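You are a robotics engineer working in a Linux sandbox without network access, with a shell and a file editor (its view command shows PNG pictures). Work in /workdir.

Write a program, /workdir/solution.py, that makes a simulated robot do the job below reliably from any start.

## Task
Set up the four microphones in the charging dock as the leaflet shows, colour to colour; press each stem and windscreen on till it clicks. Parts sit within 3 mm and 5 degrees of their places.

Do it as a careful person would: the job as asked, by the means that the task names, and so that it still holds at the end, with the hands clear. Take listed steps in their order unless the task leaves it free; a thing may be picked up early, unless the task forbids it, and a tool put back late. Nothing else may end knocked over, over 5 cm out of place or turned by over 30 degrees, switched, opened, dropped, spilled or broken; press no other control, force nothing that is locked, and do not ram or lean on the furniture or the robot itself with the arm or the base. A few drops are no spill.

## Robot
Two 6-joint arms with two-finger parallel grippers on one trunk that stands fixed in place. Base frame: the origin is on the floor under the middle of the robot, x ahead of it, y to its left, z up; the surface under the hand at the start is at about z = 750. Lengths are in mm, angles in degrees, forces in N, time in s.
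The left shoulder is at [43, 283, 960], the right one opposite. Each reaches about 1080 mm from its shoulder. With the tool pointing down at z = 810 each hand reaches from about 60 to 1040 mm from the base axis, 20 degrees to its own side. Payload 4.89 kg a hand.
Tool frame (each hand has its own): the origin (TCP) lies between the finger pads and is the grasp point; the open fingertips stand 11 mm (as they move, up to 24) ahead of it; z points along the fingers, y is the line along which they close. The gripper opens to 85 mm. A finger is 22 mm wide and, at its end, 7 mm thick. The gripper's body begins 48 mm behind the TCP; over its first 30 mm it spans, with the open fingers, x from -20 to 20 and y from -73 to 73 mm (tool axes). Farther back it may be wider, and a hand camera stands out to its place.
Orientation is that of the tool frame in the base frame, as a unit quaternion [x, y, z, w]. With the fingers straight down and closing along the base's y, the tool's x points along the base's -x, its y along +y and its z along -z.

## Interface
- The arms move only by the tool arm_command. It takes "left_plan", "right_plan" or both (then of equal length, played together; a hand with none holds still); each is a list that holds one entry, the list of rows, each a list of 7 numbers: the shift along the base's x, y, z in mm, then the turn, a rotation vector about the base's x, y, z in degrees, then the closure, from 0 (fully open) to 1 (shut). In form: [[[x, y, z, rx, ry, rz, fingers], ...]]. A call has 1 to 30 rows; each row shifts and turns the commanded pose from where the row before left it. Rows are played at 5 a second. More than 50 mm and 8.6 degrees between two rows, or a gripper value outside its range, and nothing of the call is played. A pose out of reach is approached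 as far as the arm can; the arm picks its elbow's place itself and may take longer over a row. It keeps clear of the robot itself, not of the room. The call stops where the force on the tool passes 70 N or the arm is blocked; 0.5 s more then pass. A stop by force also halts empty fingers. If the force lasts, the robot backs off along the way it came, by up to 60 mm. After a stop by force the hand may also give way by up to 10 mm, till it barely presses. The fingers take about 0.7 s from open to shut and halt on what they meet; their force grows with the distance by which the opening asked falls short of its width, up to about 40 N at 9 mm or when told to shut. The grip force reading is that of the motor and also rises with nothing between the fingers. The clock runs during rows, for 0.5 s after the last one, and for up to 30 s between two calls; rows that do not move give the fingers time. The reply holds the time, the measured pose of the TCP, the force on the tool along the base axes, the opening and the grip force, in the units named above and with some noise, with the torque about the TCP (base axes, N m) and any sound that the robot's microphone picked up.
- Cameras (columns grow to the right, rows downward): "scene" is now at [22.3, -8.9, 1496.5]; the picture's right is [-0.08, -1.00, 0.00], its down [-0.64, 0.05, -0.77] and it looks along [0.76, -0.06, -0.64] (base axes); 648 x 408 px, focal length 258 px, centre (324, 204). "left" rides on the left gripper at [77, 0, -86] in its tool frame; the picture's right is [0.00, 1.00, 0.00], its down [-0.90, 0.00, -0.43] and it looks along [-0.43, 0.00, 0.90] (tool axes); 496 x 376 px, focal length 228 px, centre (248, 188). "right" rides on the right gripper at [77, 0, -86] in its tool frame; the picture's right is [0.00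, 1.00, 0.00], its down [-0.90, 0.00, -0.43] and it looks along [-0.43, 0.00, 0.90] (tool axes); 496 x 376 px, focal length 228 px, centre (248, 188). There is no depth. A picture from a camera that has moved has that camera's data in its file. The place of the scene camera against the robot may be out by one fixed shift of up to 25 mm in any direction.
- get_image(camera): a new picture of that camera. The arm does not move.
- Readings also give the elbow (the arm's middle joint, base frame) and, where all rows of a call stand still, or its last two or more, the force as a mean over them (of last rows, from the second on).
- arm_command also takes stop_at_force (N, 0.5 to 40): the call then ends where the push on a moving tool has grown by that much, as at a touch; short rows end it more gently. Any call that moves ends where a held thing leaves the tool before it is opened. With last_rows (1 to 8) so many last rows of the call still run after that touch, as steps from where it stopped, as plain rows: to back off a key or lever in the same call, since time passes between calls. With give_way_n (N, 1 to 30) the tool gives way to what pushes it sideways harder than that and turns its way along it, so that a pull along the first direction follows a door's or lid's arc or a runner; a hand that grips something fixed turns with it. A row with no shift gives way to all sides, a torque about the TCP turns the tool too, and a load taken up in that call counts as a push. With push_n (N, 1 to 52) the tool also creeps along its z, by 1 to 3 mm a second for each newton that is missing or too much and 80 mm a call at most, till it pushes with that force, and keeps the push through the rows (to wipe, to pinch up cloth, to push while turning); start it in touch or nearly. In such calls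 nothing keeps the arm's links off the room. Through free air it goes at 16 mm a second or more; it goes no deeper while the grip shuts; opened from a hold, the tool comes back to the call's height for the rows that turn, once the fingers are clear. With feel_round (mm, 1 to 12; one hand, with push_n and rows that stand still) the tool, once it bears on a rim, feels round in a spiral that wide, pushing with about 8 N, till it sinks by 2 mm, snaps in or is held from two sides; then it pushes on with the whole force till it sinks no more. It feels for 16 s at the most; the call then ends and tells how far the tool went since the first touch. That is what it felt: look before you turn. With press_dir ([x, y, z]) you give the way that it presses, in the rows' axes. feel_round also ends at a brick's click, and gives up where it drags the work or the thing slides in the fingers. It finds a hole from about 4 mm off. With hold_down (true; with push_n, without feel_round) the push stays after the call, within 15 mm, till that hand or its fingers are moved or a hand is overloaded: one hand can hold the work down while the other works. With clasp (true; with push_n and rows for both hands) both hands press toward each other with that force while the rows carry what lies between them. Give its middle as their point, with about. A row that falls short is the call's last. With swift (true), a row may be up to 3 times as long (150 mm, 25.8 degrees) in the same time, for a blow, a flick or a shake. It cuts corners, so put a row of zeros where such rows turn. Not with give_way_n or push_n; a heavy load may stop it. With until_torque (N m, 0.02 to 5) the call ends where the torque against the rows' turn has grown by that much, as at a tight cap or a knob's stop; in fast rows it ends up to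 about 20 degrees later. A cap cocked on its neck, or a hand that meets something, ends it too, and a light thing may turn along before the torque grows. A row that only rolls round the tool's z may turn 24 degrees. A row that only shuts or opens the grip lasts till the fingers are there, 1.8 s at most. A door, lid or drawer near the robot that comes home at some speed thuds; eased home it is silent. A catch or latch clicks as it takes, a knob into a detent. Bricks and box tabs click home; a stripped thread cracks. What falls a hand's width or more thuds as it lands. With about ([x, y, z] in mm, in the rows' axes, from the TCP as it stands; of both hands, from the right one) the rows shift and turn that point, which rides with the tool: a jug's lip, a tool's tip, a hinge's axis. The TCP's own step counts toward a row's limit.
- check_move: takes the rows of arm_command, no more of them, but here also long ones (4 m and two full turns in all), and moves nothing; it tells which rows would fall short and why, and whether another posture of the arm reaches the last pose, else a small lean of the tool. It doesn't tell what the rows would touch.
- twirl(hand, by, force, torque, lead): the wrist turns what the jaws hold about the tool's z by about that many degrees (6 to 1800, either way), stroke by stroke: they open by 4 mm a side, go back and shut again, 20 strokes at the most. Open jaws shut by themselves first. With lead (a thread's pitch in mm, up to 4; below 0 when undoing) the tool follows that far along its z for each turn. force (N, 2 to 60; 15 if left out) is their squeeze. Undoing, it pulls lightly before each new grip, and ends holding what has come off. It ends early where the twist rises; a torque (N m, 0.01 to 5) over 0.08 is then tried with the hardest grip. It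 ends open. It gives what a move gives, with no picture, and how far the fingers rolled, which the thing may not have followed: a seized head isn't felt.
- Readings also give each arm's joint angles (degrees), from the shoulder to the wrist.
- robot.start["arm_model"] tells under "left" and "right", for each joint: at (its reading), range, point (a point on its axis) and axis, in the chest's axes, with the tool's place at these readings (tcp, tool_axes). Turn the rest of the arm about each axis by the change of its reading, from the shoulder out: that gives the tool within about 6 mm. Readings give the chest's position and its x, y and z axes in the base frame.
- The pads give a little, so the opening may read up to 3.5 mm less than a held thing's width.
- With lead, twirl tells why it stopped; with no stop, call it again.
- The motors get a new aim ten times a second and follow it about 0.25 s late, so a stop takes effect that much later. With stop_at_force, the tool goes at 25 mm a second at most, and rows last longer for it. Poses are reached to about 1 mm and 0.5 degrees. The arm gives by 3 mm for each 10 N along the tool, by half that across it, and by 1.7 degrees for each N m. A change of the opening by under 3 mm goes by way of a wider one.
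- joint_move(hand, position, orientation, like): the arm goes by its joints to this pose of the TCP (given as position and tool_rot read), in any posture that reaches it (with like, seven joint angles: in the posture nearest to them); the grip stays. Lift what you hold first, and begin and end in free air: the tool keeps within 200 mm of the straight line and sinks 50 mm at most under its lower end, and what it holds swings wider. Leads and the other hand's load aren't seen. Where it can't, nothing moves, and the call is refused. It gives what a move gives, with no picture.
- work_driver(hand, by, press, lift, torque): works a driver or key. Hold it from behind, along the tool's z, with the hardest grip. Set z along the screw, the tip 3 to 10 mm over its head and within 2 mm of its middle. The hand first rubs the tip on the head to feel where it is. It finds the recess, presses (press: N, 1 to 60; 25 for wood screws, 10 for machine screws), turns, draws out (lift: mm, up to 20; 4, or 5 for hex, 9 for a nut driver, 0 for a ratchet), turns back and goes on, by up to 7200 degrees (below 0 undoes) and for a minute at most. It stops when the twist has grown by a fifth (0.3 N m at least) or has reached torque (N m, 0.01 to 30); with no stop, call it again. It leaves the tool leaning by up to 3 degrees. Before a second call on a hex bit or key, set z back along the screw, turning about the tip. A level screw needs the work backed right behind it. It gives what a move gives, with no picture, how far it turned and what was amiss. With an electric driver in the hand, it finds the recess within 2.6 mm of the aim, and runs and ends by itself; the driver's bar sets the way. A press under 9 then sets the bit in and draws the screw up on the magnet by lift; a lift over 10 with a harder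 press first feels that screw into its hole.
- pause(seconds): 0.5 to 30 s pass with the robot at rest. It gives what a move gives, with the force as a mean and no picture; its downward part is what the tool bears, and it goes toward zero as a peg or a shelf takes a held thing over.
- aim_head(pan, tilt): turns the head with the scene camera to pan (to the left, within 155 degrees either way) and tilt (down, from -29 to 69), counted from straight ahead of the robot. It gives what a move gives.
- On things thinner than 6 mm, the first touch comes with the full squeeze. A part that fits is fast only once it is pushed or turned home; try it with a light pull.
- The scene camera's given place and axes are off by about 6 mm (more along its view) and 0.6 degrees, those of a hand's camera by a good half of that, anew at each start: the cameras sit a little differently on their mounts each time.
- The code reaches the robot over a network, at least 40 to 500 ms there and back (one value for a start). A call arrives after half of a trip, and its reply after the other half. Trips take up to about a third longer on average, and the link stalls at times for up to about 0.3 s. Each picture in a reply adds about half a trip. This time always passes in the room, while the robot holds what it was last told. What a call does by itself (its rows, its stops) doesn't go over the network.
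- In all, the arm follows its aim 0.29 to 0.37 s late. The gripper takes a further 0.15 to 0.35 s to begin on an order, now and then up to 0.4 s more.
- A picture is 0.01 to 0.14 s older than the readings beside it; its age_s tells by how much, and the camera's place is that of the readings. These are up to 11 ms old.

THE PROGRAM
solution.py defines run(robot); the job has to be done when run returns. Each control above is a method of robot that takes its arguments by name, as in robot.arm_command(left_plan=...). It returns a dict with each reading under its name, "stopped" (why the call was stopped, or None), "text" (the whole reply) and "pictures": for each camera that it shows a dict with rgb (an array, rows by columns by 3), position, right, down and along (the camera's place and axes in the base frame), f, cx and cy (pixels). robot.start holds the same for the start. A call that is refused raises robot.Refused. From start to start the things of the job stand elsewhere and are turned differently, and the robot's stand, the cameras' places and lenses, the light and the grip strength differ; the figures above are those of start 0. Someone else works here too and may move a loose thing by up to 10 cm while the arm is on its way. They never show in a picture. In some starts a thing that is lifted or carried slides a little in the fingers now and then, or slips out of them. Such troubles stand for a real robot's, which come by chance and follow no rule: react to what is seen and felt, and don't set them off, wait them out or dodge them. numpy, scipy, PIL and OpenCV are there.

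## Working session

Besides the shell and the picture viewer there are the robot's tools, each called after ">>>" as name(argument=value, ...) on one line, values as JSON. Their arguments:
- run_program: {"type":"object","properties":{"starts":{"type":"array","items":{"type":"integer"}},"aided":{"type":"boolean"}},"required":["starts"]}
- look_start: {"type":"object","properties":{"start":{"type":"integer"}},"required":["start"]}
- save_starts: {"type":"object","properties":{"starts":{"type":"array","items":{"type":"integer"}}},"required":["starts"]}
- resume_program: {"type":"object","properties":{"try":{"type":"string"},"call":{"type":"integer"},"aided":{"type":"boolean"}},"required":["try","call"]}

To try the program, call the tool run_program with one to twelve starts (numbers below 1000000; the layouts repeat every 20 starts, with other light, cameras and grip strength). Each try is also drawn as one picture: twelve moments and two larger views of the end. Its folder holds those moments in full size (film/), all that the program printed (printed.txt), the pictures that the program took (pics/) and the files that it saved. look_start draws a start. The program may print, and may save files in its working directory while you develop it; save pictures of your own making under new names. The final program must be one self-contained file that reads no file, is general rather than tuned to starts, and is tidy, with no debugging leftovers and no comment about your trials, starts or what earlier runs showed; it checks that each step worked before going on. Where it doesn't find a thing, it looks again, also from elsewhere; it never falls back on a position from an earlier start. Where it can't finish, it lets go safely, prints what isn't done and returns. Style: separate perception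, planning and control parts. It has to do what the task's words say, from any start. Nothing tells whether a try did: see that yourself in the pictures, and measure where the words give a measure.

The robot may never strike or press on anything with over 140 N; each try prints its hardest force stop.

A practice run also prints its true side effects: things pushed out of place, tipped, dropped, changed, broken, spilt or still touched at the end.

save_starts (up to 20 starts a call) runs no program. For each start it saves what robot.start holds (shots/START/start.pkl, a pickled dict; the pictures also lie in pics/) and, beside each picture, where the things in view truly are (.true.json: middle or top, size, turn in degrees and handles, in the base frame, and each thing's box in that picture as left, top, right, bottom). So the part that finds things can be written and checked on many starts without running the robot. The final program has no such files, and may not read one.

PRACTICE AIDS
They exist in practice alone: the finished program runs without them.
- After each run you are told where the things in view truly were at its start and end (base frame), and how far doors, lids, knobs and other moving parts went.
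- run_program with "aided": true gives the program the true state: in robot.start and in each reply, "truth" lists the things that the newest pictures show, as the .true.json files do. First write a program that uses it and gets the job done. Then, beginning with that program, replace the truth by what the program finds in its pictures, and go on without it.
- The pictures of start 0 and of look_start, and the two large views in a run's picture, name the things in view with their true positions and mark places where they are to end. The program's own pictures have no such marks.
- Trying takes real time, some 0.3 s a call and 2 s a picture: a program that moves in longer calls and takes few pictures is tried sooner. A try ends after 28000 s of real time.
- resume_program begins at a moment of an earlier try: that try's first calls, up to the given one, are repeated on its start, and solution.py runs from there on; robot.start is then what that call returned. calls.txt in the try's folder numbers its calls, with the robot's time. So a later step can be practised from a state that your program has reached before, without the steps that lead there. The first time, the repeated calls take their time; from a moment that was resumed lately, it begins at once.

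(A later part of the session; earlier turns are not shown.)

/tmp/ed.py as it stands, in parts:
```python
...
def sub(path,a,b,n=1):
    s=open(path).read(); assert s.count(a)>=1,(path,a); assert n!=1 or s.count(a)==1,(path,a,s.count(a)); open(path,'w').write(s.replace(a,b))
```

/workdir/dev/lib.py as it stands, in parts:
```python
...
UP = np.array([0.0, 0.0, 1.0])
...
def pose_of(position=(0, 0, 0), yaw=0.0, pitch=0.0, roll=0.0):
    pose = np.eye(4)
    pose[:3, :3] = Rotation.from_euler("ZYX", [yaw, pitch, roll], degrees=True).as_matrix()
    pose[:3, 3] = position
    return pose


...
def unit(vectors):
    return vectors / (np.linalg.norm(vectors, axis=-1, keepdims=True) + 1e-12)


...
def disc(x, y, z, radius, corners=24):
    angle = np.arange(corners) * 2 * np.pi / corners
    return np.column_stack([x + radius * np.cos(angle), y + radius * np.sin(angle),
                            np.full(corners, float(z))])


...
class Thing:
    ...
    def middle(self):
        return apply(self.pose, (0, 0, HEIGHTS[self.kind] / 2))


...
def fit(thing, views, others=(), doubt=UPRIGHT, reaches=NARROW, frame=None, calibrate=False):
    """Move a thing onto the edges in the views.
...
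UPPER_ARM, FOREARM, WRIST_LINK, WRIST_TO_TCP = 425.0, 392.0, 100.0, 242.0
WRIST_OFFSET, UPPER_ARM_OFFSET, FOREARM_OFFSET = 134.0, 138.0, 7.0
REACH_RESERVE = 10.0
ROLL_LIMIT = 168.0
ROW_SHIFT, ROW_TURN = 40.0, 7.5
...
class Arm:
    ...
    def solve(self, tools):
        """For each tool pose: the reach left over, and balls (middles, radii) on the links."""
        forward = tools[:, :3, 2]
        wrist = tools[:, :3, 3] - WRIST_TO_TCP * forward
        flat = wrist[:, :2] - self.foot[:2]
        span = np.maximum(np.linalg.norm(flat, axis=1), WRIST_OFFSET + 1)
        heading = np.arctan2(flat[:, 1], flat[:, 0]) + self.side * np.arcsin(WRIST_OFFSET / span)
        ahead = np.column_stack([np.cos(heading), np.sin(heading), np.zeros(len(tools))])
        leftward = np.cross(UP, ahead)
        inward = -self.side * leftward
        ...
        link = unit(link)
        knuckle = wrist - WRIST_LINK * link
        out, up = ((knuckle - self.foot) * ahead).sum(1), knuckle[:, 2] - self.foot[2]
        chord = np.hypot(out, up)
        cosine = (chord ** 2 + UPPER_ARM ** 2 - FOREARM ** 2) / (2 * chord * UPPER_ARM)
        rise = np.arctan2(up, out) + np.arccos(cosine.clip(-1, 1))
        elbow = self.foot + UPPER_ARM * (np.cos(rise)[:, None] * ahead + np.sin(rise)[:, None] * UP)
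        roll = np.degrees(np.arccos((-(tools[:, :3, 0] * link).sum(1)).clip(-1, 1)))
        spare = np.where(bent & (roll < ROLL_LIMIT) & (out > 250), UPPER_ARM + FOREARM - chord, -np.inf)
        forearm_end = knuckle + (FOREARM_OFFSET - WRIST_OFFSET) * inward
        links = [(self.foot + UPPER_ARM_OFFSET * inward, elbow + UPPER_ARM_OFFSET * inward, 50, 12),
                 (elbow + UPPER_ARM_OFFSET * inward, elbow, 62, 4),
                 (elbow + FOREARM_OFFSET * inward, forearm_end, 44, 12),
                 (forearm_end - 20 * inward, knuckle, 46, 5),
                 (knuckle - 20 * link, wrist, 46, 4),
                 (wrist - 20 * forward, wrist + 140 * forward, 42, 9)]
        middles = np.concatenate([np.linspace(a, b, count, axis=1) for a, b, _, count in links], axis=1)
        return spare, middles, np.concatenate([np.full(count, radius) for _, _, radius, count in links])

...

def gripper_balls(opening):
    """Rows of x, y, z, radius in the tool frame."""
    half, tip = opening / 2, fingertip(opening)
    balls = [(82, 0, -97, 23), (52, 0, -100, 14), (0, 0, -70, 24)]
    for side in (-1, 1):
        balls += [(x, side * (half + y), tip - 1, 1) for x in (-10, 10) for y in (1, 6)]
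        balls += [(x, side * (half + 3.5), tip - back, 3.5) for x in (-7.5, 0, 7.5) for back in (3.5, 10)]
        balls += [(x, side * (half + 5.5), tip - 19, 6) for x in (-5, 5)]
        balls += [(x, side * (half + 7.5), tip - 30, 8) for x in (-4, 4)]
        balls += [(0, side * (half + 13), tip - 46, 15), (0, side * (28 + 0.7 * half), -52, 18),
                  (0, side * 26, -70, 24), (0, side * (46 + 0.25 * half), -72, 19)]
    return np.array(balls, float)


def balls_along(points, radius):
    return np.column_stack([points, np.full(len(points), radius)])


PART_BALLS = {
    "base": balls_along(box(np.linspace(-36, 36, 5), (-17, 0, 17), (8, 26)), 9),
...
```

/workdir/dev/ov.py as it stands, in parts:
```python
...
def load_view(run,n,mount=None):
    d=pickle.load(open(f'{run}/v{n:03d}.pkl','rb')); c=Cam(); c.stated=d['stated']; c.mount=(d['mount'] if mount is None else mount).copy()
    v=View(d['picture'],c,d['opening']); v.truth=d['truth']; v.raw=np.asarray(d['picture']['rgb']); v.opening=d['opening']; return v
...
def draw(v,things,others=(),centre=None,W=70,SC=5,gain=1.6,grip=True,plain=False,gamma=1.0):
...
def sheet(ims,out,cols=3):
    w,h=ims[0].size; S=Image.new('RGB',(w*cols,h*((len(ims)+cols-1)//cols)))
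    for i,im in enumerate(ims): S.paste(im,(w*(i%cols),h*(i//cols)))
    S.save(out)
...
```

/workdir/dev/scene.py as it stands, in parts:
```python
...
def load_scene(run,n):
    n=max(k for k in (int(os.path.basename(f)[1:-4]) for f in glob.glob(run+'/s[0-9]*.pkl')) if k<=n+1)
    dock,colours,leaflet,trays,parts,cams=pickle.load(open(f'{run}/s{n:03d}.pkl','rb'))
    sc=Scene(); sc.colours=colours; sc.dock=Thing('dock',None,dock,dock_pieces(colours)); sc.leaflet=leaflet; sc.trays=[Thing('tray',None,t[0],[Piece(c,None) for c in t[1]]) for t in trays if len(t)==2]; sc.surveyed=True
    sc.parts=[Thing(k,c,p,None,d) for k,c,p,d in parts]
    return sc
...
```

```bash
cd /workdir && cat dev/debug.py dev/drop.py dev/scene.py dev/why.py dev/t_sweep.py dev/mk_sweeps.py dev/t_drop.py dev/t_stuck.py dev/ed.py; ls runs* -d; ls /workdir /workdir/dev
```

```text
# ---- development wrapper ----
import pickle as _pk, time as _tm
_run, _fit, _View = run, fit, View
_N = {'pic': 0, 'fit': 0, 'truth': None, 'call': 0}
class _Spy:
    def __init__(s, r): s.r = r; s.start = r.start; s.Refused = r.Refused
    def __getattr__(s, name):
        f = getattr(s.r, name)
        def g(**kw):
            o = f(**kw); _N['call'] += 1
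            if o.get('truth'): _N['truth'] = o['truth']
            if name == 'get_image':
                _N['pic'] += 1; o['pictures'][kw['camera']]['n'] = _N['call']
                return o
            h = 'left' if 'left_plan' in kw else 'right'
            h = kw.get('hand', h)
            rows = np.array(kw.get(h + '_plan', [[[0] * 7]])[0])
            extra = [l for l in o['text'].split('\n') if not l.startswith(('time', 'left_', 'right_', 'chest', 'head', 'left joints', 'right joints', 'stopped', 'heard'))]
            print(f"   [{_N['call']}] t{o.get('time')} {h[0]} {len(rows)}r d{rows[:, :3].sum(0).round(1)}", {k: v for k, v in kw.items() if 'plan' not in k} or '',
                  'at', o.get(h + '_position'), 'F', o.get(h + '_force'), 'w', o.get(h + '_grip_width'), o.get(h + '_grasp_force'), ('STOP ' + o['stopped'].split('; the commanded')[0].replace('the force on the tool changed by as much as was asked', 'touch')) if o['stopped'] else '', extra or '',
                  ('HEARD', o['heard']) if o.get('heard') else '')
            return o
        return g
class View(_View):
    def __init__(s, picture, camera, opening):
        super().__init__(picture, camera, opening)
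        s.n = picture.get('n', 0); s.raw = picture['rgb']
        _pk.dump(dict(picture=picture, stated=camera.stated, mount=camera.mount, opening=opening, truth=_N['truth']), open(f'v{s.n:03d}.pkl', 'wb'))
def _near(thing, pose):
    if not _N['truth'] or thing.kind == 'dock': return ''
    c = apply(pose, PART_BOXES[thing.kind][0])
    T = [t for t in _N['truth'] if thing.kind in t['name']]
    if not T: return ''
    t = min(T, key=lambda t: np.linalg.norm(c - t['centre']))
    return f"truth {t['centre']} yaw {t['yaw']} tilt {t['tilt']} err {(c - t['centre']).round(1)}"
def fit(thing, views, others=(), doubt=UPRIGHT, reaches=NARROW, frame=None, calibrate=False):
    kw = dict(doubt=doubt, reaches=reaches, frame=frame, calibrate=calibrate)
    r = _fit(thing, views, others, **kw)
    if _N.get('quiet'): return r
    if (r.support > 0.45 or len(others)) and (len(views) < 2 or calibrate or (r.support < 0.7 and r.count > 150 and doubt is STEADY)):
        print(f"   fit {thing} v{[v.n for v in views]} s{r.support:.2f} n{r.count} at {r.pose[:3, 3].round(1)} yaw {yaw_of(r.pose):.1f} tilt {tilt_of(r.pose):.1f} moved {(r.pose - thing.pose)[:3, 3].round(1)}", _near(thing, r.pose), 'pred', _near(thing, thing.pose).split('err')[-1])
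    if kw.get('calibrate'):
        d = inverse(views[0].camera.stated) @ views[0].camera.mount
        print('   mount', d[:3, 3].round(2), Rotation.from_matrix(d[:3, :3]).as_rotvec(degrees=True).round(2), 'in tool', views[0].camera.mount[:3, 3].round(2))
    if len(others) and len(views) < 2 or kw.get('calibrate'):
        _pk.dump(dict(kind=thing.kind, colour=thing.colour, start=thing.pose, pose=r.pose, views=[v.n for v in views], mount=views[0].camera.mount, kw=kw,
                  others=[(o.kind, o.colour, o.pose) for o in others if o.pieces is not thing.pieces and o.kind != 'tray']), open(f"f{views[-1].n:03d}_{thing.kind}_{thing.colour}{'_w' if reaches is WIDE else ''}.pkl", 'wb'))
    return r
_search = search
def search(kind, colour, views, *a):
    _N['quiet'] = True; t = _tm.process_time()
    F = _search(kind, colour, views, *a); _N['quiet'] = False
    print(f"   search {kind} {colour} v{[v.n for v in views]} {_tm.process_time() - t:.1f}s:", [f"{p.pose[:3, 3].round(1)} y{yaw_of(p.pose):.0f} t{tilt_of(p.pose):.0f} {_near(p, p.pose)}" for p in F])
    return F
_held = find_held
def find_held(part, view, others):
    _N['quiet'] = True; r = _held(part, view, others); _N['quiet'] = False
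    print(f"   fit held {part} v[{view.n}]", r and f"s{r.support:.2f} n{r.count} at {r.pose[:3, 3].round(1)} tilt {tilt_of(r.pose):.1f} moved {(r.pose - part.pose)[:3, 3].round(1)} {_near(part, r.pose)}", 'pred', _near(part, part.pose).split('err')[-1])
    _pk.dump(dict(kind=part.kind, colour=part.colour, start=part.pose, pose=r.pose if r else part.pose, views=[view.n], mount=view.camera.mount, kw=dict(frame=1),
                  others=[(o.kind, o.colour, o.pose) for o in others if o.pieces is not part.pieces and o.kind != 'tray']), open(f"f{view.n:03d}_{part.kind}_{part.colour}.pkl", 'wb'))
    return r
def _loud(name):
    f = getattr(Job, name)
    def g(s, *a):
        d = [f"{x.hand} h{x.grip.hold.height} w{x.grip.hold.width} lean {np.degrees(np.arcsin(-x.grip.pose[0, 2] if abs(x.grip.pose[0, 2]) > abs(x.grip.pose[1, 2]) else x.grip.pose[1, 2])):.0f} short {x.grip.short:.1f} m{x.merit:.1f}" if isinstance(x, Transfer) else x.name if isinstance(x, Hand) else (x[:3, 3] if x.ndim == 2 else x).round() if isinstance(x, np.ndarray) else str(x) for x in a]
        print('==', name, *d)
        _pk.dump((s.scene.dock and s.scene.dock.pose, s.scene.colours, s.scene.leaflet, [(t.pose, [p.corners for p in t.pieces]) for t in s.scene.trays], [(p.kind, p.colour, p.pose, p.done) for p in s.scene.parts], {n: (h.camera.stated, h.camera.mount) for n, h in s.hands.items()}), open(f"s{_N['call']:03d}.pkl", 'wb'))
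        return f(s, *a)
    setattr(Job, name, g)
for _n in ('install', 'relay', 'recover', 'sweep', 'set_down'): _loud(_n)
def _timed(f):
    def g(*a):
        t = _tm.process_time(); r = f(*a)
        if r is None or _tm.process_time() - t > 5: print('   plan', f.__name__, a[2], r is not None, round(_tm.process_time() - t, 1), 's')
        return r
    return g
plan_install, plan_relay = _timed(plan_install), _timed(plan_relay)
def run(robot):
    t = _tm.process_time()
    try:
        _run(_Spy(robot))
    finally:
        print('cpu', round(_tm.process_time() - t, 1)); print("-" * 1)

# ---- practice only: let parts fall on their way ----
_follow, _install, _D = Hand.follow, Job.install, {'seen': set(), 'arm': False}
DROP_P = {'base': 0.4, 'battery': 0.5, 'stem': 0.5, 'windscreen': 0.5}
def _inst(s, part, colour, transfer):
    if 'rng' not in _D: _D['rng'] = np.random.default_rng(int(s.scene.dock.pose[0, 3] * 1e4) % 100000)
    _D['arm'] = (part.kind, colour) not in _D['seen'] and _D['rng'].random() < DROP_P[part.kind]
    _D['seen'].add((part.kind, colour))
    return _install(s, part, colour, transfer)
Job.install = _inst
def _fol(s, tools, rest=2):
    if not (_D['arm'] and s.load is not None and rest == 2): return _follow(s, tools, rest)
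    _D['arm'] = False
    rows = rows_through([s.pose, *tools]) + [STILL] * 4; k = int(_D['rng'].integers(0, min(len(rows) - 5, 25)))
    rows = [[*map(float, r), 1.0 if i < k else 1 - (s.opening + 12) / 85] for i, r in enumerate(rows[:k + 4])]
    load, s.load = s.load, None
    s.read(s.robot.arm_command(**{s.name + '_plan': [rows]})); load.pose = s.pose @ s.in_hand
    s.play([STILL] * 3)
    raise Trouble(f'DROPPED for practice in row {k} of {len(tools)}')
Hand.follow = _fol
import sys,pickle; sys.path.insert(0,'dev')
from ov import *
def load_scene(run,n):
    n=max(k for k in (int(os.path.basename(f)[1:-4]) for f in glob.glob(run+'/s[0-9]*.pkl')) if k<=n+1)
    dock,colours,leaflet,trays,parts,cams=pickle.load(open(f'{run}/s{n:03d}.pkl','rb'))
    sc=Scene(); sc.colours=colours; sc.dock=Thing('dock',None,dock,dock_pieces(colours)); sc.leaflet=leaflet; sc.trays=[Thing('tray',None,t[0],[Piece(c,None) for c in t[1]]) for t in trays if len(t)==2]; sc.surveyed=True
    sc.parts=[Thing(k,c,p,None,d) for k,c,p,d in parts]
    return sc
def arms_of(i=0):
    st=pickle.load(open(f'shots/{i}/start.pkl','rb')); return {h:Arm(h,st) for h in HANDS}
def draw_boxes(v,im,boxes,x0,y0,SC):
    d=ImageDraw.Draw(im)
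    for pose,half,r in boxes:
        c=box(*[(-h-r,h+r) for h in half]); 
        for a,b in itertools.combinations(c,2):
            if (a!=b).sum()==1:
                P=apply(pose,np.linspace(a,b,30)); P=P[v.local(P)[:,2]>20]
                if len(P)>1: d.line([tuple(p) for p in (v.project(P)-(x0,y0)+0.5)*SC],fill=(255,255,0))
"""why.py run kind colour x y z views... : trace one search"""
import sys; sys.path.insert(0,'dev')
from scene import *
import lib
run,kind,colour=sys.argv[1:4]; colour=None if colour=='-' else colour; c=np.array(sys.argv[4:7],float); ns=list(map(int,sys.argv[7:]))
sc=load_scene(run,ns[0]-2); views=[load_view(run,n) for n in ns]
sc.parts=[p for p in sc.parts if not (p.kind==kind and not p.done and p.colour==colour and (kind!='battery' or np.linalg.norm(p.middle-c)<25))]
if colour: print('spots',colour_spots(views,colour,[sc.dock,*sc.parts],sc.table).round().tolist())
print('room',sc.room(c[None]))
old=lib.settle; best=[]
def st(thing,views,scene):
    r=old(thing,views,scene); t=thing.at(r.pose); d=np.linalg.norm(t.middle-c)
    if d<25 or r.support>0.6:
        print('  ',thing.middle.round(),round(tilt_of(thing.pose)),'->',t.middle.round(1),round(tilt_of(r.pose),1),'s',round(r.support,2),r.count,'room',sc.room(t.middle[None]).round(1),(label_contrasts(views,t.pose[None]).round(1),round(blemish(views,t,sc.solids),2)) if kind=='battery' else '')
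    best.append((d,t)); return r
lib.settle=st
print([(p.middle.round(),round(tilt_of(p.pose))) for p in lib.search(kind,colour,views,sc,c)])
if best:
    t=min(best,key=lambda x:x[0])[1]; W=int(os.environ.get('W',90 if kind=='stem' else 45)); sheet([draw(v,[t],sc.solids,W=W,SC=180//W,grip=False) for v in views],'/tmp/a.png',4)
"""search benchmark on the saved sweeps: t_sweep.py kind [step] [runglob]"""
import sys,time; sys.path.insert(0,'dev')
from sweeps import *
import lib
kind=sys.argv[1]; step=int(sys.argv[2]) if len(sys.argv)>2 else 1
ALL=[s for s in pickle.load(open('/tmp/sweeps.pkl','rb')) if re.search(sys.argv[3] if len(sys.argv)>3 else '',s['run'])]
part=os.environ.get('PART'); seen={}; R=dict(hit=0,miss=0,false=0); t0=time.time()
def prep(s,kind):
    sc,views,T=load(s); true=[(t['centre'],t['tilt']) for t in T if t['name']==NAME[kind]]
    O=[(c,t) for k,c,t in s['odd'] if k==kind]
    keep=[]
    for p in sc.parts:
        near=[t for t in T if t['name']==NAME[p.kind] and np.linalg.norm(p.middle-t['centre'])<5]
        inview=any(v.inside(v.project(p.middle)) for v in views)
        if (near or not inview) and not (p.kind==kind and any(np.linalg.norm(p.middle-c)<8 for c,_ in O)): keep.append(p)
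    sc.parts=keep
    return sc,views,true,O
if __name__=='__main__':
  for i,s in enumerate(ALL):
    O=[(c,t) for k,c,t in s['odd'] if k==kind]
    key=(s['run'],tuple(np.round(s['target'][:2]/60)),tuple(tuple(np.round(c/10)) for c,_ in O)); seen[key]=seen.get(key,0)+1
    if seen[key]>1 or (not O and (kind!='battery' or i%step)): continue
    if part and i%2!=int(part): continue
    sc,views,true,O=prep(s,kind)
    def allowed(points): return sc.on_table(points)&(np.linalg.norm(points[...,:2]-s['target'][:2],axis=-1)<SEARCH_RADIUS)
    F=[]
    for colour in [None] if kind=='battery' else [c for c in COLOURS if sc.part(kind,c) is None]:
        F+=search(kind,colour,views,sc,s['target'])[:9 if kind=='battery' else 1]
    out=[]
    for c,t in O:
        f=[p for p in F if np.linalg.norm(p.middle-c)<4 and abs(tilt_of(p.pose)-t)<9]; R['hit' if f else 'miss']+=1
        out.append(f"ok t{t} e{np.linalg.norm(f[0].middle-c):.1f}" if f else f'MISS {c} t{t}')
    for j,p in enumerate(F):
        if not any(np.linalg.norm(p.middle-c)<4 and abs(tilt_of(p.pose)-t)<9 for c,t in true):
            r=fit(p,views,sc.solids,(.01,)*6,(2,)); R['false']+=1; out.append(f'FALSE#{j} {p.middle.round()} t{tilt_of(p.pose):.0f} s{r.support:.2f} n{r.count}')
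    if out: print(i,s['run'][5:],s['n'],s['target'][:2],*out,flush=True)
  print(R,round(time.time()-t0),'s')
import sys; sys.path.insert(0,'dev')
from sweeps import *
import pickle
ALL=[]; SUR=[]
for run in sorted(glob.glob('runs/011_*')+glob.glob('runs/010_*')):
    S=sweeps(run); first=[]
    for s in S:
        sc,views,T=load(s)
        if not s['surveyed']: first+=T; s['odd']=[]; s['truth']=T; SUR.append(s); continue
        O=[]
        for t in T:
            if t['name'] not in NAME.values() or not odd(t,first): continue
            kind=[k for k in NAME if NAME[k]==t['name']][0]; c=np.array(t['centre']); d=apply(inverse(sc.dock.pose),c)
            seat={'base':(0,7),'battery':(30,18),'stem':(-3,99),'windscreen':(-3,181)}[kind]
            if abs(d[0]-seat[0])<4 and abs(d[2]-seat[1])<3 and t['tilt']<5: continue
            if np.linalg.norm(c[:2]-s['target'][:2])<260: O.append((kind,c,t['tilt']))
        s['odd']=O; s['truth']=T; ALL.append(s)
    print(run,len(S),sum(len(s.get('odd',[])) for s in S),{(k,tuple(c.astype(int).tolist()),t) for s in S for k,c,t in s.get('odd',[]) if k=='battery'})
pickle.dump(SUR,open('/tmp/surveys.pkl','wb')); pickle.dump(ALL,open('/tmp/sweeps.pkl','wb'))
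"""synthetic resting places near the carrying path: is there a grip?"""
import sys,time; sys.path.insert(0,'dev')
from t_plan import *
def sample(sc,p,seat,rng):
    att={'base':[(0,0)]*4+[(0,90),(180,0),(90,0)],'battery':[(90,0)]*5+[(0,0),(0,90),(180,0)],'stem':[(90,0)],'windscreen':[(90,0)]*5+[(180,0),(0,0)]}[p.kind]
    boxes=sc.furnishings([p])[1:]; B=PART_BALLS[p.kind]
    while True:
        pitch,roll=att[rng.integers(len(att))]; s=rng.random()
        xy=p.pose[:2,3]*s+seat[:2,3]*(1-s)+rng.normal(size=2)*rng.choice([30,80])
        pose=pose_of([*xy,0],rng.uniform(-180,180),pitch,roll)@pose_of(-HEIGHTS[p.kind]/2*UP)
        for lev in (750,770.01,772.01,778.01,786.01,796.01):
            q=raised(pose,lev-lowest_point(p.at(pose))+0.6); m=p.at(q).middle
            if box_gaps(boxes,apply(q,B[:,:3]),B[:,3]).min()<-1.5: continue
            if lev==750 or box_gaps(boxes,np.array([[m[0],m[1],lev]]),np.zeros(1))[0]<0.5:
                if sc.on_table(m): return q,lev
            break
def states(seed,n):
    rng=np.random.default_rng(seed)
    for k in range(n):
        i=int(rng.integers(20)); st,sc=world(i); arms={h:Arm(h,st) for h in HANDS}; step=int(rng.integers(16))
        sc.leaflet=sc.dock.pose@pose_of((rng.uniform(172,222),0,-22),rng.uniform(-9,9))@pose_of(pitch=LEAFLET_LEAN)
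        for j,(kind,c) in enumerate(itertools.product(KINDS,sc.colours[::-1])):
            p=sc.part(kind,c); seat=sc.seat(kind,c)
            if j==step: break
            p.pose=seat; p.done=True
        p.pose,lev=sample(sc,p,seat,rng); yield k,i,sc,arms,p,seat,lev
if __name__=='__main__':
    R={}
    for k,i,sc,arms,p,seat,lev in states(int(sys.argv[1]),int(sys.argv[2])):
        t=time.time(); r='direct' if plan_install(sc,arms,p,seat) else 'relay' if plan_relay(sc,arms,p,seat) else 'NONE'
        R[p.kind,r]=R.get((p.kind,r),0)+1
        if r!='direct': print(k,'lay',i,p,r,(p.middle-sc.dock.pose[:3,3]).round(),'lev',lev,'tilt',round(tilt_of(p.pose)),'up',p.pose[2,:3].round(),'picks',len(list(picks_of(sc,arms,p,[g for _,g in grips_for(HANDLING[p.kind].lifts,range(-180,180,15))]))),round(time.time()-t),'s',flush=True)
    print(sorted(R.items()))
import sys,time,glob,re; sys.path.insert(0,'dev')
from scene import *
def show(t,arms,p):
    A=arms[t.hand].coordinates(p.pose@t.pick); return f"{t.hand} h{t.grip.hold.height} w{t.grip.hold.width} tool {A.round()} m{t.merit:.1f}"
if __name__=='__main__':
  for run in sys.argv[1:]:
    n=max(int(f[-7:-4]) for f in glob.glob(run+'/s[0-9]*.pkl')); sc=load_scene(run,n); arms=arms_of(int(run.split('start')[1]))
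    for p in sc.parts:
        if p.done: continue
        cols=[c for c in COLOURS if sc.due(p.kind,c) and p.colour in (c,None)]
        if not cols: continue
        seat=sc.seat(p.kind,cols[0]); t=time.time(); g=plan_install(sc,arms,p,seat)
        print(run,n,p,p.middle.round(),round(tilt_of(p.pose)),'direct',g and show(g,arms,p),round(time.time()-t,1)); t=time.time()
        if g is None:
            r=plan_relay(sc,arms,p,seat); print('    relay',r and (p.at(r[0]).middle.round(),round(tilt_of(r[0])),show(r[1],arms,p)),round(time.time()-t,1))
import re
def sub(path,a,b,n=1):
    s=open(path).read(); assert s.count(a)>=1,(path,a); assert n!=1 or s.count(a)==1,(path,a,s.count(a)); open(path,'w').write(s.replace(a,b))
runs
/workdir:
__pycache__
build.sh
dev
pics
runs
shots
solution.py
src
start0

/workdir/dev:
base.py
c_sweep.py
core0.py
cut.py
d2_sweep.py
d_sweep.py
debug.py
drop.py
ed.py
f_sweep.py
h_sweep.py
lib.py
m_base.py
m_bat.py
m_bat2.py
m_dock.py
m_small.py
m_small2.py
m_ws.py
mk_sweeps.py
odd.py
ov.py
scene.py
sheet.py
show.py
slides.py
sol_009.py
sol_010.py
sol_011.py
sol_012.py
sol_013.py
src_v1
src_v2
src_v3
story.py
sum.py
sweeps.py
t_drop.py
t_fits.py
t_held.py
t_kin.py
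t_plan.py
t_search.py
t_stuck.py
t_survey.py
t_sweep.py
track.py
tri.py
util.py
v2_sweep.py
v_at.py
v_sweep.py
w_sweep.py
why.py
```

```bash
cd /workdir && cat dev/t_plan.py dev/sweeps.py dev/ov.py dev/t_survey.py; ls runs; ls /tmp/*.pkl
```

```text
import sys,pickle,json,time,glob; sys.path.insert(0,'dev')
from lib import *
def world(i):
    st=pickle.load(open(f'shots/{i}/start.pkl','rb')); th={}
    for f in glob.glob(f'shots/{i}/pics/*.true.json'):
        for t in json.load(open(f))['things']: th[(t['name'],tuple(t['centre']))]=t
    sc=Scene(); sc.colours=['red','blue','green','yellow']; sc.surveyed=True
    d={1:(806,-185),10:(756,-185),12:(806,-35),14:(806,-135),17:(806,115)}.get(i%20,(806,-85))
    sc.dock=Thing('dock',None,pose_of([*d,772]),dock_pieces(sc.colours))
    for kind,cols in dict(base='blue yellow red green',battery='yellow green blue red',stem='green red yellow blue',windscreen='yellow green blue red').items():
        L=[th[k] for k in sorted(th) if kind in k[0]]
        for c,t in zip(cols.split(),L): sc.parts.append(Thing(kind,c,pose_of([*t['centre'][:2],t['foot_top_z'][0]],t['yaw']+90)))
    sc.place_trays(); sc.leaflet=sc.dock.pose@pose_of((172,0,-22))@pose_of(pitch=LEAFLET_LEAN)
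    return st,sc
def describe(g,arms,p,seat,sc,depth):
    arm=arms[g.hand]; a=p.pose@g.pick; b=raised(seat@g.spin@g.pick,g.grip.short)
    ch=Checker(arm,sc.obstacles([p]),g.grip.hold.width,(p.kind,inverse(g.pick)))
    w=route(ch,raised(a,LIFT),raised(b,depth+HOVER-g.grip.short)); A=arm.coordinates(a); B=arm.coordinates(b)
    e=Checker(arm,sc.obstacles(),g.grip.hold.opening); w0=route(e,tool_pose((480,arm.side*480,1090)),raised(a,APPROACH))
    return f"{g.hand[0]}{-B[4]:.0f} h{g.grip.hold.height:.0f}w{g.grip.hold.width:.0f} {A[3]:.0f}>{B[3]:.0f} m{g.merit:.1f} r{len(w)}c{ch.gaps(w).min():.0f}"+(f" a{e.gaps(w0).min():.0f}" if w0 else ' NOAPPROACH')
if __name__=='__main__':
  for i in map(int,sys.argv[1:]):
    st,sc=world(i); arms={h:Arm(h,st) for h in HANDS}; t=time.time(); print(i,len(sc.trays))
    for kind in KINDS:
        out=[]; how=HANDLING[kind]
        for c in sc.colours[::-1]:
            p=sc.part(kind,c); seat=sc.seat(kind,c); g=plan_install(sc,arms,p,seat)
            if g: out.append(c[0]+':'+describe(g,arms,p,seat,sc,how.depth))
            else: out.append(c[0]+':'+('RELAY' if plan_relay(sc,arms,p,seat) else 'NONE'))
            p.pose=seat
        print('  ',kind[:4],' | '.join(out))
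    print('   t',round(time.time()-t,1))
"""the sweeps of earlier runs, with the true parts in odd places"""
import sys,re; sys.path.insert(0,'dev')
from scene import *
NAME={'base':'microphone base','battery':'battery pack','stem':'gooseneck stem','windscreen':'foam windscreen'}
def sweeps(run):
    n=0; cur=None; out=[]; N=sorted(int(os.path.basename(f)[1:-4]) for f in glob.glob(run+'/v*.pkl')); surveyed=False
    for l in open(run+'/printed.txt'):
        m=re.match(r'\s+\[(\d+)\]',l)
        if m: n=int(m.group(1))
        if l.startswith('==') or l.startswith('cpu'):
            if cur: cur['views']=[k for k in N if cur['n']<k<=n+1][:4]; out.append(cur); cur=None
            if l.startswith('== install'): surveyed=True
            if l.startswith('== sweep'):
                last=max([k for k in N if k<=n+1],default=0)
                cur=dict(run=run,n=max(n,last),target=np.array(l[l.index('[')+1:l.index(']')].split(),float),surveyed=surveyed)
    return [s for s in out if len(s['views'])>=2]
def load(s):
    run=s['run']; k=max(int(os.path.basename(f)[1:-4]) for f in glob.glob(run+'/s*.pkl') if int(os.path.basename(f)[1:-4])<=s['n'])
    sc=load_scene(run,k); views=[load_view(run,n) for n in s['views']]
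    T={}
    for v in views:
        for t in v.truth or []: T[t['name'],tuple(np.round(t['centre']))]=t
    return sc,views,list(T.values())
def odd(t,first):
    if any(f['name']==t['name'] and np.linalg.norm(np.subtract(f['centre'],t['centre']))<4 and t['tilt']<8 for f in first): return False
    z={'microphone base':779,'battery pack':790,'gooseneck stem':871,'foam windscreen':953}[t['name']]
    return True
"""overlay of saved fits: ov.py run out name1 name2 ... ; options via env SC (scale), W (crop half size)"""
import sys,pickle,os,glob; sys.path.insert(0,'dev')
from lib import *
from PIL import Image, ImageDraw
class Cam: pass
def load_view(run,n,mount=None):
    d=pickle.load(open(f'{run}/v{n:03d}.pkl','rb')); c=Cam(); c.stated=d['stated']; c.mount=(d['mount'] if mount is None else mount).copy()
    v=View(d['picture'],c,d['opening']); v.truth=d['truth']; v.raw=np.asarray(d['picture']['rgb']); v.opening=d['opening']; return v
def mk(kind,colour,pose):
    return Thing(kind,colour,pose,dock_pieces(['red','blue','green','yellow']) if kind=='dock' else None)
def load_fit(run,name):
    f=pickle.load(open(f'{run}/{name}.pkl','rb'))
    f['vs']=[load_view(run,n,f['mount']) for n in f['views']]
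    f['oth']=[mk(*o) for o in f['others']]; f['thing']=mk(f['kind'],f['colour'],f['pose']); return f
def draw(v,things,others=(),centre=None,W=70,SC=5,gain=1.6,grip=True,plain=False,gamma=1.0):
    if centre is None: centre=v.project(apply(things[0].pose,np.mean([p.middle for p in things[0].pieces],0)))
    x0,y0=np.clip(np.round(centre-W),0,v.size-2*W).astype(int)
    a=(255*np.clip(v.raw[y0:y0+2*W,x0:x0+2*W]*float(gain)/255,0,1)**gamma).astype(np.uint8)
    im=Image.fromarray(a).resize((2*W*SC,2*W*SC),Image.BICUBIC); d=ImageDraw.Draw(im)
    if plain: return im
    def dot(p,c,r=0.8):
        x,y=(p-(x0,y0)+0.5)*SC; d.ellipse([x-r,y-r,x+r,y+r],fill=c)
    for t in things:
        m=match(v,t,[o for o in others if o.pieces is not t.pieces],2)
        px=v.project(apply(t.pose,m.points)); ms=m.misses(t.pose)
        for p,f,e in zip(px,m.found,ms): dot(p,(0,255,0) if f and abs(e)<0.9 else (255,0,255),1.1)
    if grip:
        for pc in v.gripper.pieces:
            pts,_=outline(v,pc,v.tool,3)
            if len(pts):
                for p in v.project(apply(v.tool,pts)): dot(p,(255,160,0))
    return im
def sheet(ims,out,cols=3):
    w,h=ims[0].size; S=Image.new('RGB',(w*cols,h*((len(ims)+cols-1)//cols)))
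    for i,im in enumerate(ims): S.paste(im,(w*(i%cols),h*(i//cols)))
    S.save(out)
if __name__=='__main__':
    run,out=sys.argv[1:3]; ims=[]; W=int(os.environ.get('W',70)); SC=int(os.environ.get('SC',4))
    for n in sys.argv[3:]:
        f=load_fit(run,n)
        if os.environ.get('P'): ims.append(draw(f['vs'][-1],[f['thing']],f['oth'],W=W,SC=SC,plain=True,gain=float(os.environ.get('G',1.6))))
        ims.append(draw(f['vs'][-1],[f['thing']],f['oth'],W=W,SC=SC,gain=float(os.environ.get('G',1.6))))
    sheet(ims,out,int(os.environ.get('C',3)))
"""replay the survey's sweeps of earlier runs"""
import sys,time; sys.path.insert(0,'dev')
from sweeps import *
SUR=pickle.load(open('/tmp/surveys.pkl','rb')); runs=sorted({s['run'] for s in SUR}); part=int(sys.argv[1])
for run in runs[part::2]:
    S=[s for s in SUR if s['run']==run]; sc=None; t=time.time(); T=[]
    for s in S:
        sc0,views,tr=load(s); T+=tr
        if sc is None: sc=sc0; sc.parts=[]; sc.trays=[]; sc.surveyed=False
        review(sc,views); discover(sc,views,np.array([*s['target'][:2],780]))
    errs=[]
    for p in sc.parts:
        tt=min([t for t in T if t['name']==NAME[p.kind]],key=lambda t:np.linalg.norm(p.middle-t['centre'])); e=np.linalg.norm(p.middle-tt['centre'])
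        if e>2 or tilt_of(p.pose)>2: errs.append((str(p),p.middle.round(),round(e,1),round(tilt_of(p.pose))))
    print(run,len(S),'sweeps',len(sc.parts),'missing',sc.missing(),errs,round(time.time()-t),'s',flush=True)
002_start1
003_start0
004_start0
004_start5
005_start0
006_start2
006_start4
006_start6
006_start7
008_start0
008_start1
008_start10
008_start17
008_start2
008_start7
009_start2
009_start4
010_start11
010_start12
010_start3
010_start5
010_start8
010_start9
011_start13
011_start14
011_start15
011_start16
012_start40
012_start42
012_start57
013_start13
013_start14
013_start15
013_start16
014_start16
/tmp/R.pkl
/tmp/cand0.pkl
/tmp/cand1.pkl
/tmp/held0.pkl
/tmp/held1.pkl
/tmp/surveys.pkl
/tmp/sweeps.pkl
/tmp/tp.pkl
```

```bash
cd /workdir && export OMP_NUM_THREADS=1 OPENBLAS_NUM_THREADS=1 && cp -r src dev/src_v4 && ./build.sh final && cp dev/lib.py /tmp/lib_old.py && mkdir -p /tmp/old/dev && cp dev/lib.py dev/t_plan.py /tmp/old/dev/ && ln -sfn /workdir/shots /tmp/old/shots && python3 - <<'E'
import sys; sys.path.insert(0,'dev')
from ed import sub
P='src/3_planning.py'
sub(P,"""                 (elbow + FOREARM_OFFSET * inward, forearm_end, 44, 12),
                 (forearm_end - 20 * inward, knuckle, 46, 5),
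                 (knuckle - 20 * link, wrist, 46, 4),
                 (wrist - 20 * forward, wrist + 140 * forward, 42, 9)]""","""                 (elbow + FOREARM_OFFSET * inward, forearm_end, 48, 12),
                 (forearm_end - 35 * inward, knuckle, 56, 6),
                 (knuckle - 45 * link, wrist, 54, 5),
                 (wrist - 35 * forward, wrist + 120 * forward, 50, 9)]""")
sub(P,"""    balls = [(82, 0, -97, 23), (52, 0, -100, 14), (0, 0, -70, 24)]
""","""    balls = [(82, 0, -97, 23), (52, 0, -100, 14), (0, 0, -70, 24), *balls_along(disc(0, 0, -92, 39, 12), 13)]
""")
sub(P,"""def balls_along(points, radius):
    return np.column_stack([points, np.full(len(points), radius)])


""","")
sub(P,"""def gripper_balls(opening):""","""def balls_along(points, radius):
    return np.column_stack([points, np.full(len(points), radius)])


def gripper_balls(opening):""")
sub(P,"""        spare = np.where(bent & (roll < ROLL_LIMIT) & (out > 250), UPPER_ARM + FOREARM - chord, -np.inf)
""","""        limits = [UPPER_ARM + FOREARM - chord, 3 * (ROLL_LIMIT - roll), out - 240, wrist[:, 0] - 190]
        spare = np.where(bent, np.min(limits, axis=0), -np.inf)
""")
sub(P,"ROLL_LIMIT = 168.0","ROLL_LIMIT = 172.0")
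sub(P,'''"""For each tool pose: the reach left over, and balls (middles, radii) on the links."""''','''"""For each tool pose: the room left to the limits of the reach, and balls (middles, radii) on the links."""''')
E
./build.sh final; (cd /tmp/old && timeout 560 python3 dev/t_plan.py $(seq 0 19) > /tmp/plan_old.txt 2>&1 &) ; timeout 570 python3 dev/t_plan.py $(seq 0 19) > /tmp/plan_new.txt 2>&1; cp dev/sol_012.py solution.py; grep -c . /tmp/plan_old.txt /tmp/plan_new.txt; grep -n "RELAY\|NONE\|NOAPP" /tmp/plan_old.txt /tmp/plan_new.txt
```

```text
/tmp/plan_old.txt:82
/tmp/plan_new.txt:82
```

```bash
cd /workdir && sleep 5; diff /tmp/plan_old.txt /tmp/plan_new.txt | grep -v '   t ' | cut -c1-230 | head -70; sed -n 1,6p /tmp/plan_new.txt | cut -c1-230
```

```text
6c6
---
12c12
---
15c15
<    batt y:r-0 h34w36 -3>0 m8.2 r23c6 a9 | g:r10 h34w36 -3>0 m7.2 r20c6 a12 | b:l10 h34w14 -79>-90 m5.4 r18c6 a12 | r:l-0 h34w14 -93>90 m7.3 r41c6 a31
---
>    batt y:r-0 h34w36 -3>0 m8.2 r23c6 a9 | g:r10 h34w36 -3>0 m7.2 r20c6 a12 | b:l10 h34w14 -79>-90 m5.4 r18c6 a11 | r:l-0 h34w14 -93>90 m7.3 r41c6 a30
18c18
---
24c24
---
30c30
---
36c36
---
42c42
---
48c48
---
54c54
---
60c60
---
66c66
---
72c72
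---
78c78
---
0 2
   base y:r-0 h25w50 93>0 m8.6 r19c7 a27 | g:r-0 h25w50 93>0 m8.6 r18c7 a27 | b:r-0 h25w50 93>0 m8.6 r19c7 a27 | r:r-0 h25w50 93>0 m8.6 r20c7 a27
   batt y:r-0 h34w36 6>0 m8.1 r22c6 a8 | g:r10 h34w36 6>0 m7.1 r20c6 a12 | b:l5 h34w36 6>0 m7.7 r17c6 a10 | r:l-0 h34w36 6>0 m7.9 r21c6 a8
   stem y:r20 h165w11 21>0 m7.0 r13c7 a23 | g:r-0 h165w11 6>0 m9.0 r11c7 a23 | b:l10 h165w11 -9>0 m7.9 r10c7 a24 | r:l-0 h165w11 6>0 m9.0 r6c7 a24
   wind y:r-0 h19w28 -69>0 m8.7 r15c6 a18 | g:r-0 h19w28 -69>0 m8.3 r15c6 a18 | b:l5 h19w28 -69>-15 m7.9 r14c6 a18 | r:l-0 h19w28 -69>0 m8.7 r14c6 a19
   t 30.8
```

```bash
cd /workdir && export OMP_NUM_THREADS=1 OPENBLAS_NUM_THREADS=1 && (timeout 570 python3 dev/t_plan.py $(seq 14 19) > /tmp/plan_new2.txt 2>&1 &) ; sed -i "s#glob.glob('runs/011_\*')+glob.glob('runs/010_\*')#glob.glob('runs/011_*')+glob.glob('runs/010_*')+glob.glob('runs/013_*')#" dev/mk_sweeps.py && python3 dev/mk_sweeps.py | cut -c1-300; python3 dev/why.py runs/013_start14 stem blue 787 -174 804 493 495 497 499;  python3 dev/why.py runs/013_start14 stem blue 787 -174 804 501 503 505 507
```

```text
runs/010_start11 7 2 set()
runs/010_start12 3 0 set()
runs/010_start3 3 0 set()
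runs/010_start5 4 0 set()
runs/010_start8 4 0 set()
runs/010_start9 6 3 set()
runs/011_start13 34 21 {('battery', (876, 136, 790), 0), ('battery', (597, 86, 757), 90), ('battery', (923, -207, 757), 90)}
runs/011_start14 40 51 {('battery', (593, 38, 757), 90)}
runs/011_start15 24 33 {('battery', (674, -65, 770), 180), ('battery', (674, -66, 770), 180), ('battery', (671, -64, 770), 180)}
runs/011_start16 57 75 {('battery', (821, 103, 806), 0), ('battery', (820, 109, 806), 0), ('battery', (820, 107, 806), 0), ('battery', (572, -104, 768), 90), ('battery', (825, -139, 814), 90), ('battery', (821, 109, 806), 0), ('battery', (830, -157, 811), 52), ('battery', (572, -105, 768), 90), ('ba
runs/013_start13 36 44 {('battery', (781, 150, 788), 90), ('battery', (605, 0, 770), 0), ('battery', (771, -59, 803), 90), ('battery', (605, 193, 770), 0)}
runs/013_start14 54 31 {('battery', (545, 83, 757), 90), ('battery', (441, 126, 757), 90)}
runs/013_start15 21 14 {('battery', (748, -79, 792), 0), ('battery', (809, 72, 797), 44), ('battery', (596, 240, 757), 90)}
runs/013_start16 68 65 {('battery', (809, 191, 785), 90), ('battery', (638, 161, 757), 90)}
spots [[779.0, -230.0, 806.0], [1016.0, -235.0, 816.0], [796.0, -132.0, 802.0], [861.0, -185.0, 969.0], [1047.0, -89.0, 806.0], [1027.0, -236.0, 815.0], [1044.0, -79.0, 786.0], [1076.0, -93.0, 852.0], [1032.0, -240.0, 790.0]]
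room [7.51408691]
   [ 789. -176.  804.] 88 -> [ 788.4 -174.1  807.4] 88.2 s 0.5 698 room [8.] 
   [ 788. -174.  809.] 92 -> [ 788.3 -173.5  807.4] 89.0 s 0.51 699 room [8.] 
   [ 787. -185.  804.] 89 -> [ 787.1 -183.3  806.2] 89.8 s 0.47 704 room [9.7] 
   [ 787. -174.  812.] 97 -> [ 788.6 -175.5  806.9] 94.3 s 0.47 689 room [8.] 
[]
spots [[778.0, -230.0, 807.0], [796.0, -132.0, 800.0], [1041.0, -79.0, 788.0], [1048.0, -89.0, 806.0], [1076.0, -93.0, 852.0], [1075.0, -79.0, 776.0], [1051.0, -235.0, 808.0]]
room [7.51408691]
   [ 788. -175.  808.] 90 -> [ 787.1 -173.7  808.5] 90.0 s 0.46 688 room [9.2] 
   [ 787. -187.  806.] 91 -> [ 786.7 -183.3  806.4] 89.3 s 0.48 689 room [9.9] 
   [ 787. -176.  813.] 97 -> [ 788.3 -176.2  807.1] 93.6 s 0.51 685 room [8.5] 
   [ 787. -185.  806.] 97 -> [ 786.6 -183.8  806.8] 90.6 s 0.46 689 room [10.3] 
   [ 786. -177.  817.] 101 -> [ 787.4 -175.9  812.7] 90.0 s 0.45 699 room [9.3] 
[]
```

```bash
cd /workdir && export OMP_NUM_THREADS=1 OPENBLAS_NUM_THREADS=1 && cat > /tmp/x.py <<'E'
import sys; sys.path.insert(0,'dev')
from scene import *
run='runs/013_start14'; ns=[493,495,497,499]
sc=load_scene(run,491); views=[load_view(run,n) for n in ns]
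print(sc.table, [t for t in views[0].truth if 'stem' in t['name'] and t['tilt']>20])
sc.parts=[p for p in sc.parts if not (p.kind=='stem' and p.colour=='blue')]
a,b=np.array([779,-230,806.]),np.array([796,-132,802.])
best=None
for s,e in ((a,b),(b,a)):
  for z in (803,804,805,806,807):
    d=unit((e-s)*(1,1,0)); R=Rotation.align_vectors([d],[UP])[0].as_matrix(); P=np.eye(4); P[:3,:3]=R; P[:3,3]=np.array([787,-174,z])-88.5*d
    r=fit(Thing('stem','blue',P),views,sc.solids,(5,5,0.3,0.1,0.1,10),frame=pose_of((787,-174,z))); t=Thing('stem','blue',r.pose); print(z,t.middle.round(1),round(r.support,2),r.count)
    if z==804 and (best is None or r.support>best[0]): best=r.support,t
sheet([draw(v,[best[1]],sc.solids,W=75,SC=5,grip=False,gain=1.8,gamma=0.8) for v in views],'/tmp/a.png',2)
E
python3 /tmp/x.py
```

```text
749.7793425758788 [{'name': 'gooseneck stem', 'centre': [787.0, -174.0, 804.0], 'size': [16.0, 16.0, 177.0], 'yaw': -11.0, 'tilt': 90, 'foot_top_z': [793.0, 815.0]}]
803 [ 787.9 -174.7  803.2] 0.35 706
804 [ 787.7 -175.1  804. ] 0.35 707
805 [ 787.5 -175.8  804.9] 0.3 709
806 [ 787.5 -176.   806.1] 0.28 713
807 [ 787.5 -176.3  807.2] 0.32 718
803 [ 787.9 -174.3  803.2] 0.52 690
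804 [ 787.8 -174.2  803.7] 0.54 689
805 [ 787.7 -173.9  804.4] 0.52 690
806 [ 787.6 -173.6  805.3] 0.48 694
807 [ 787.5 -173.8  806.8] 0.36 700
```

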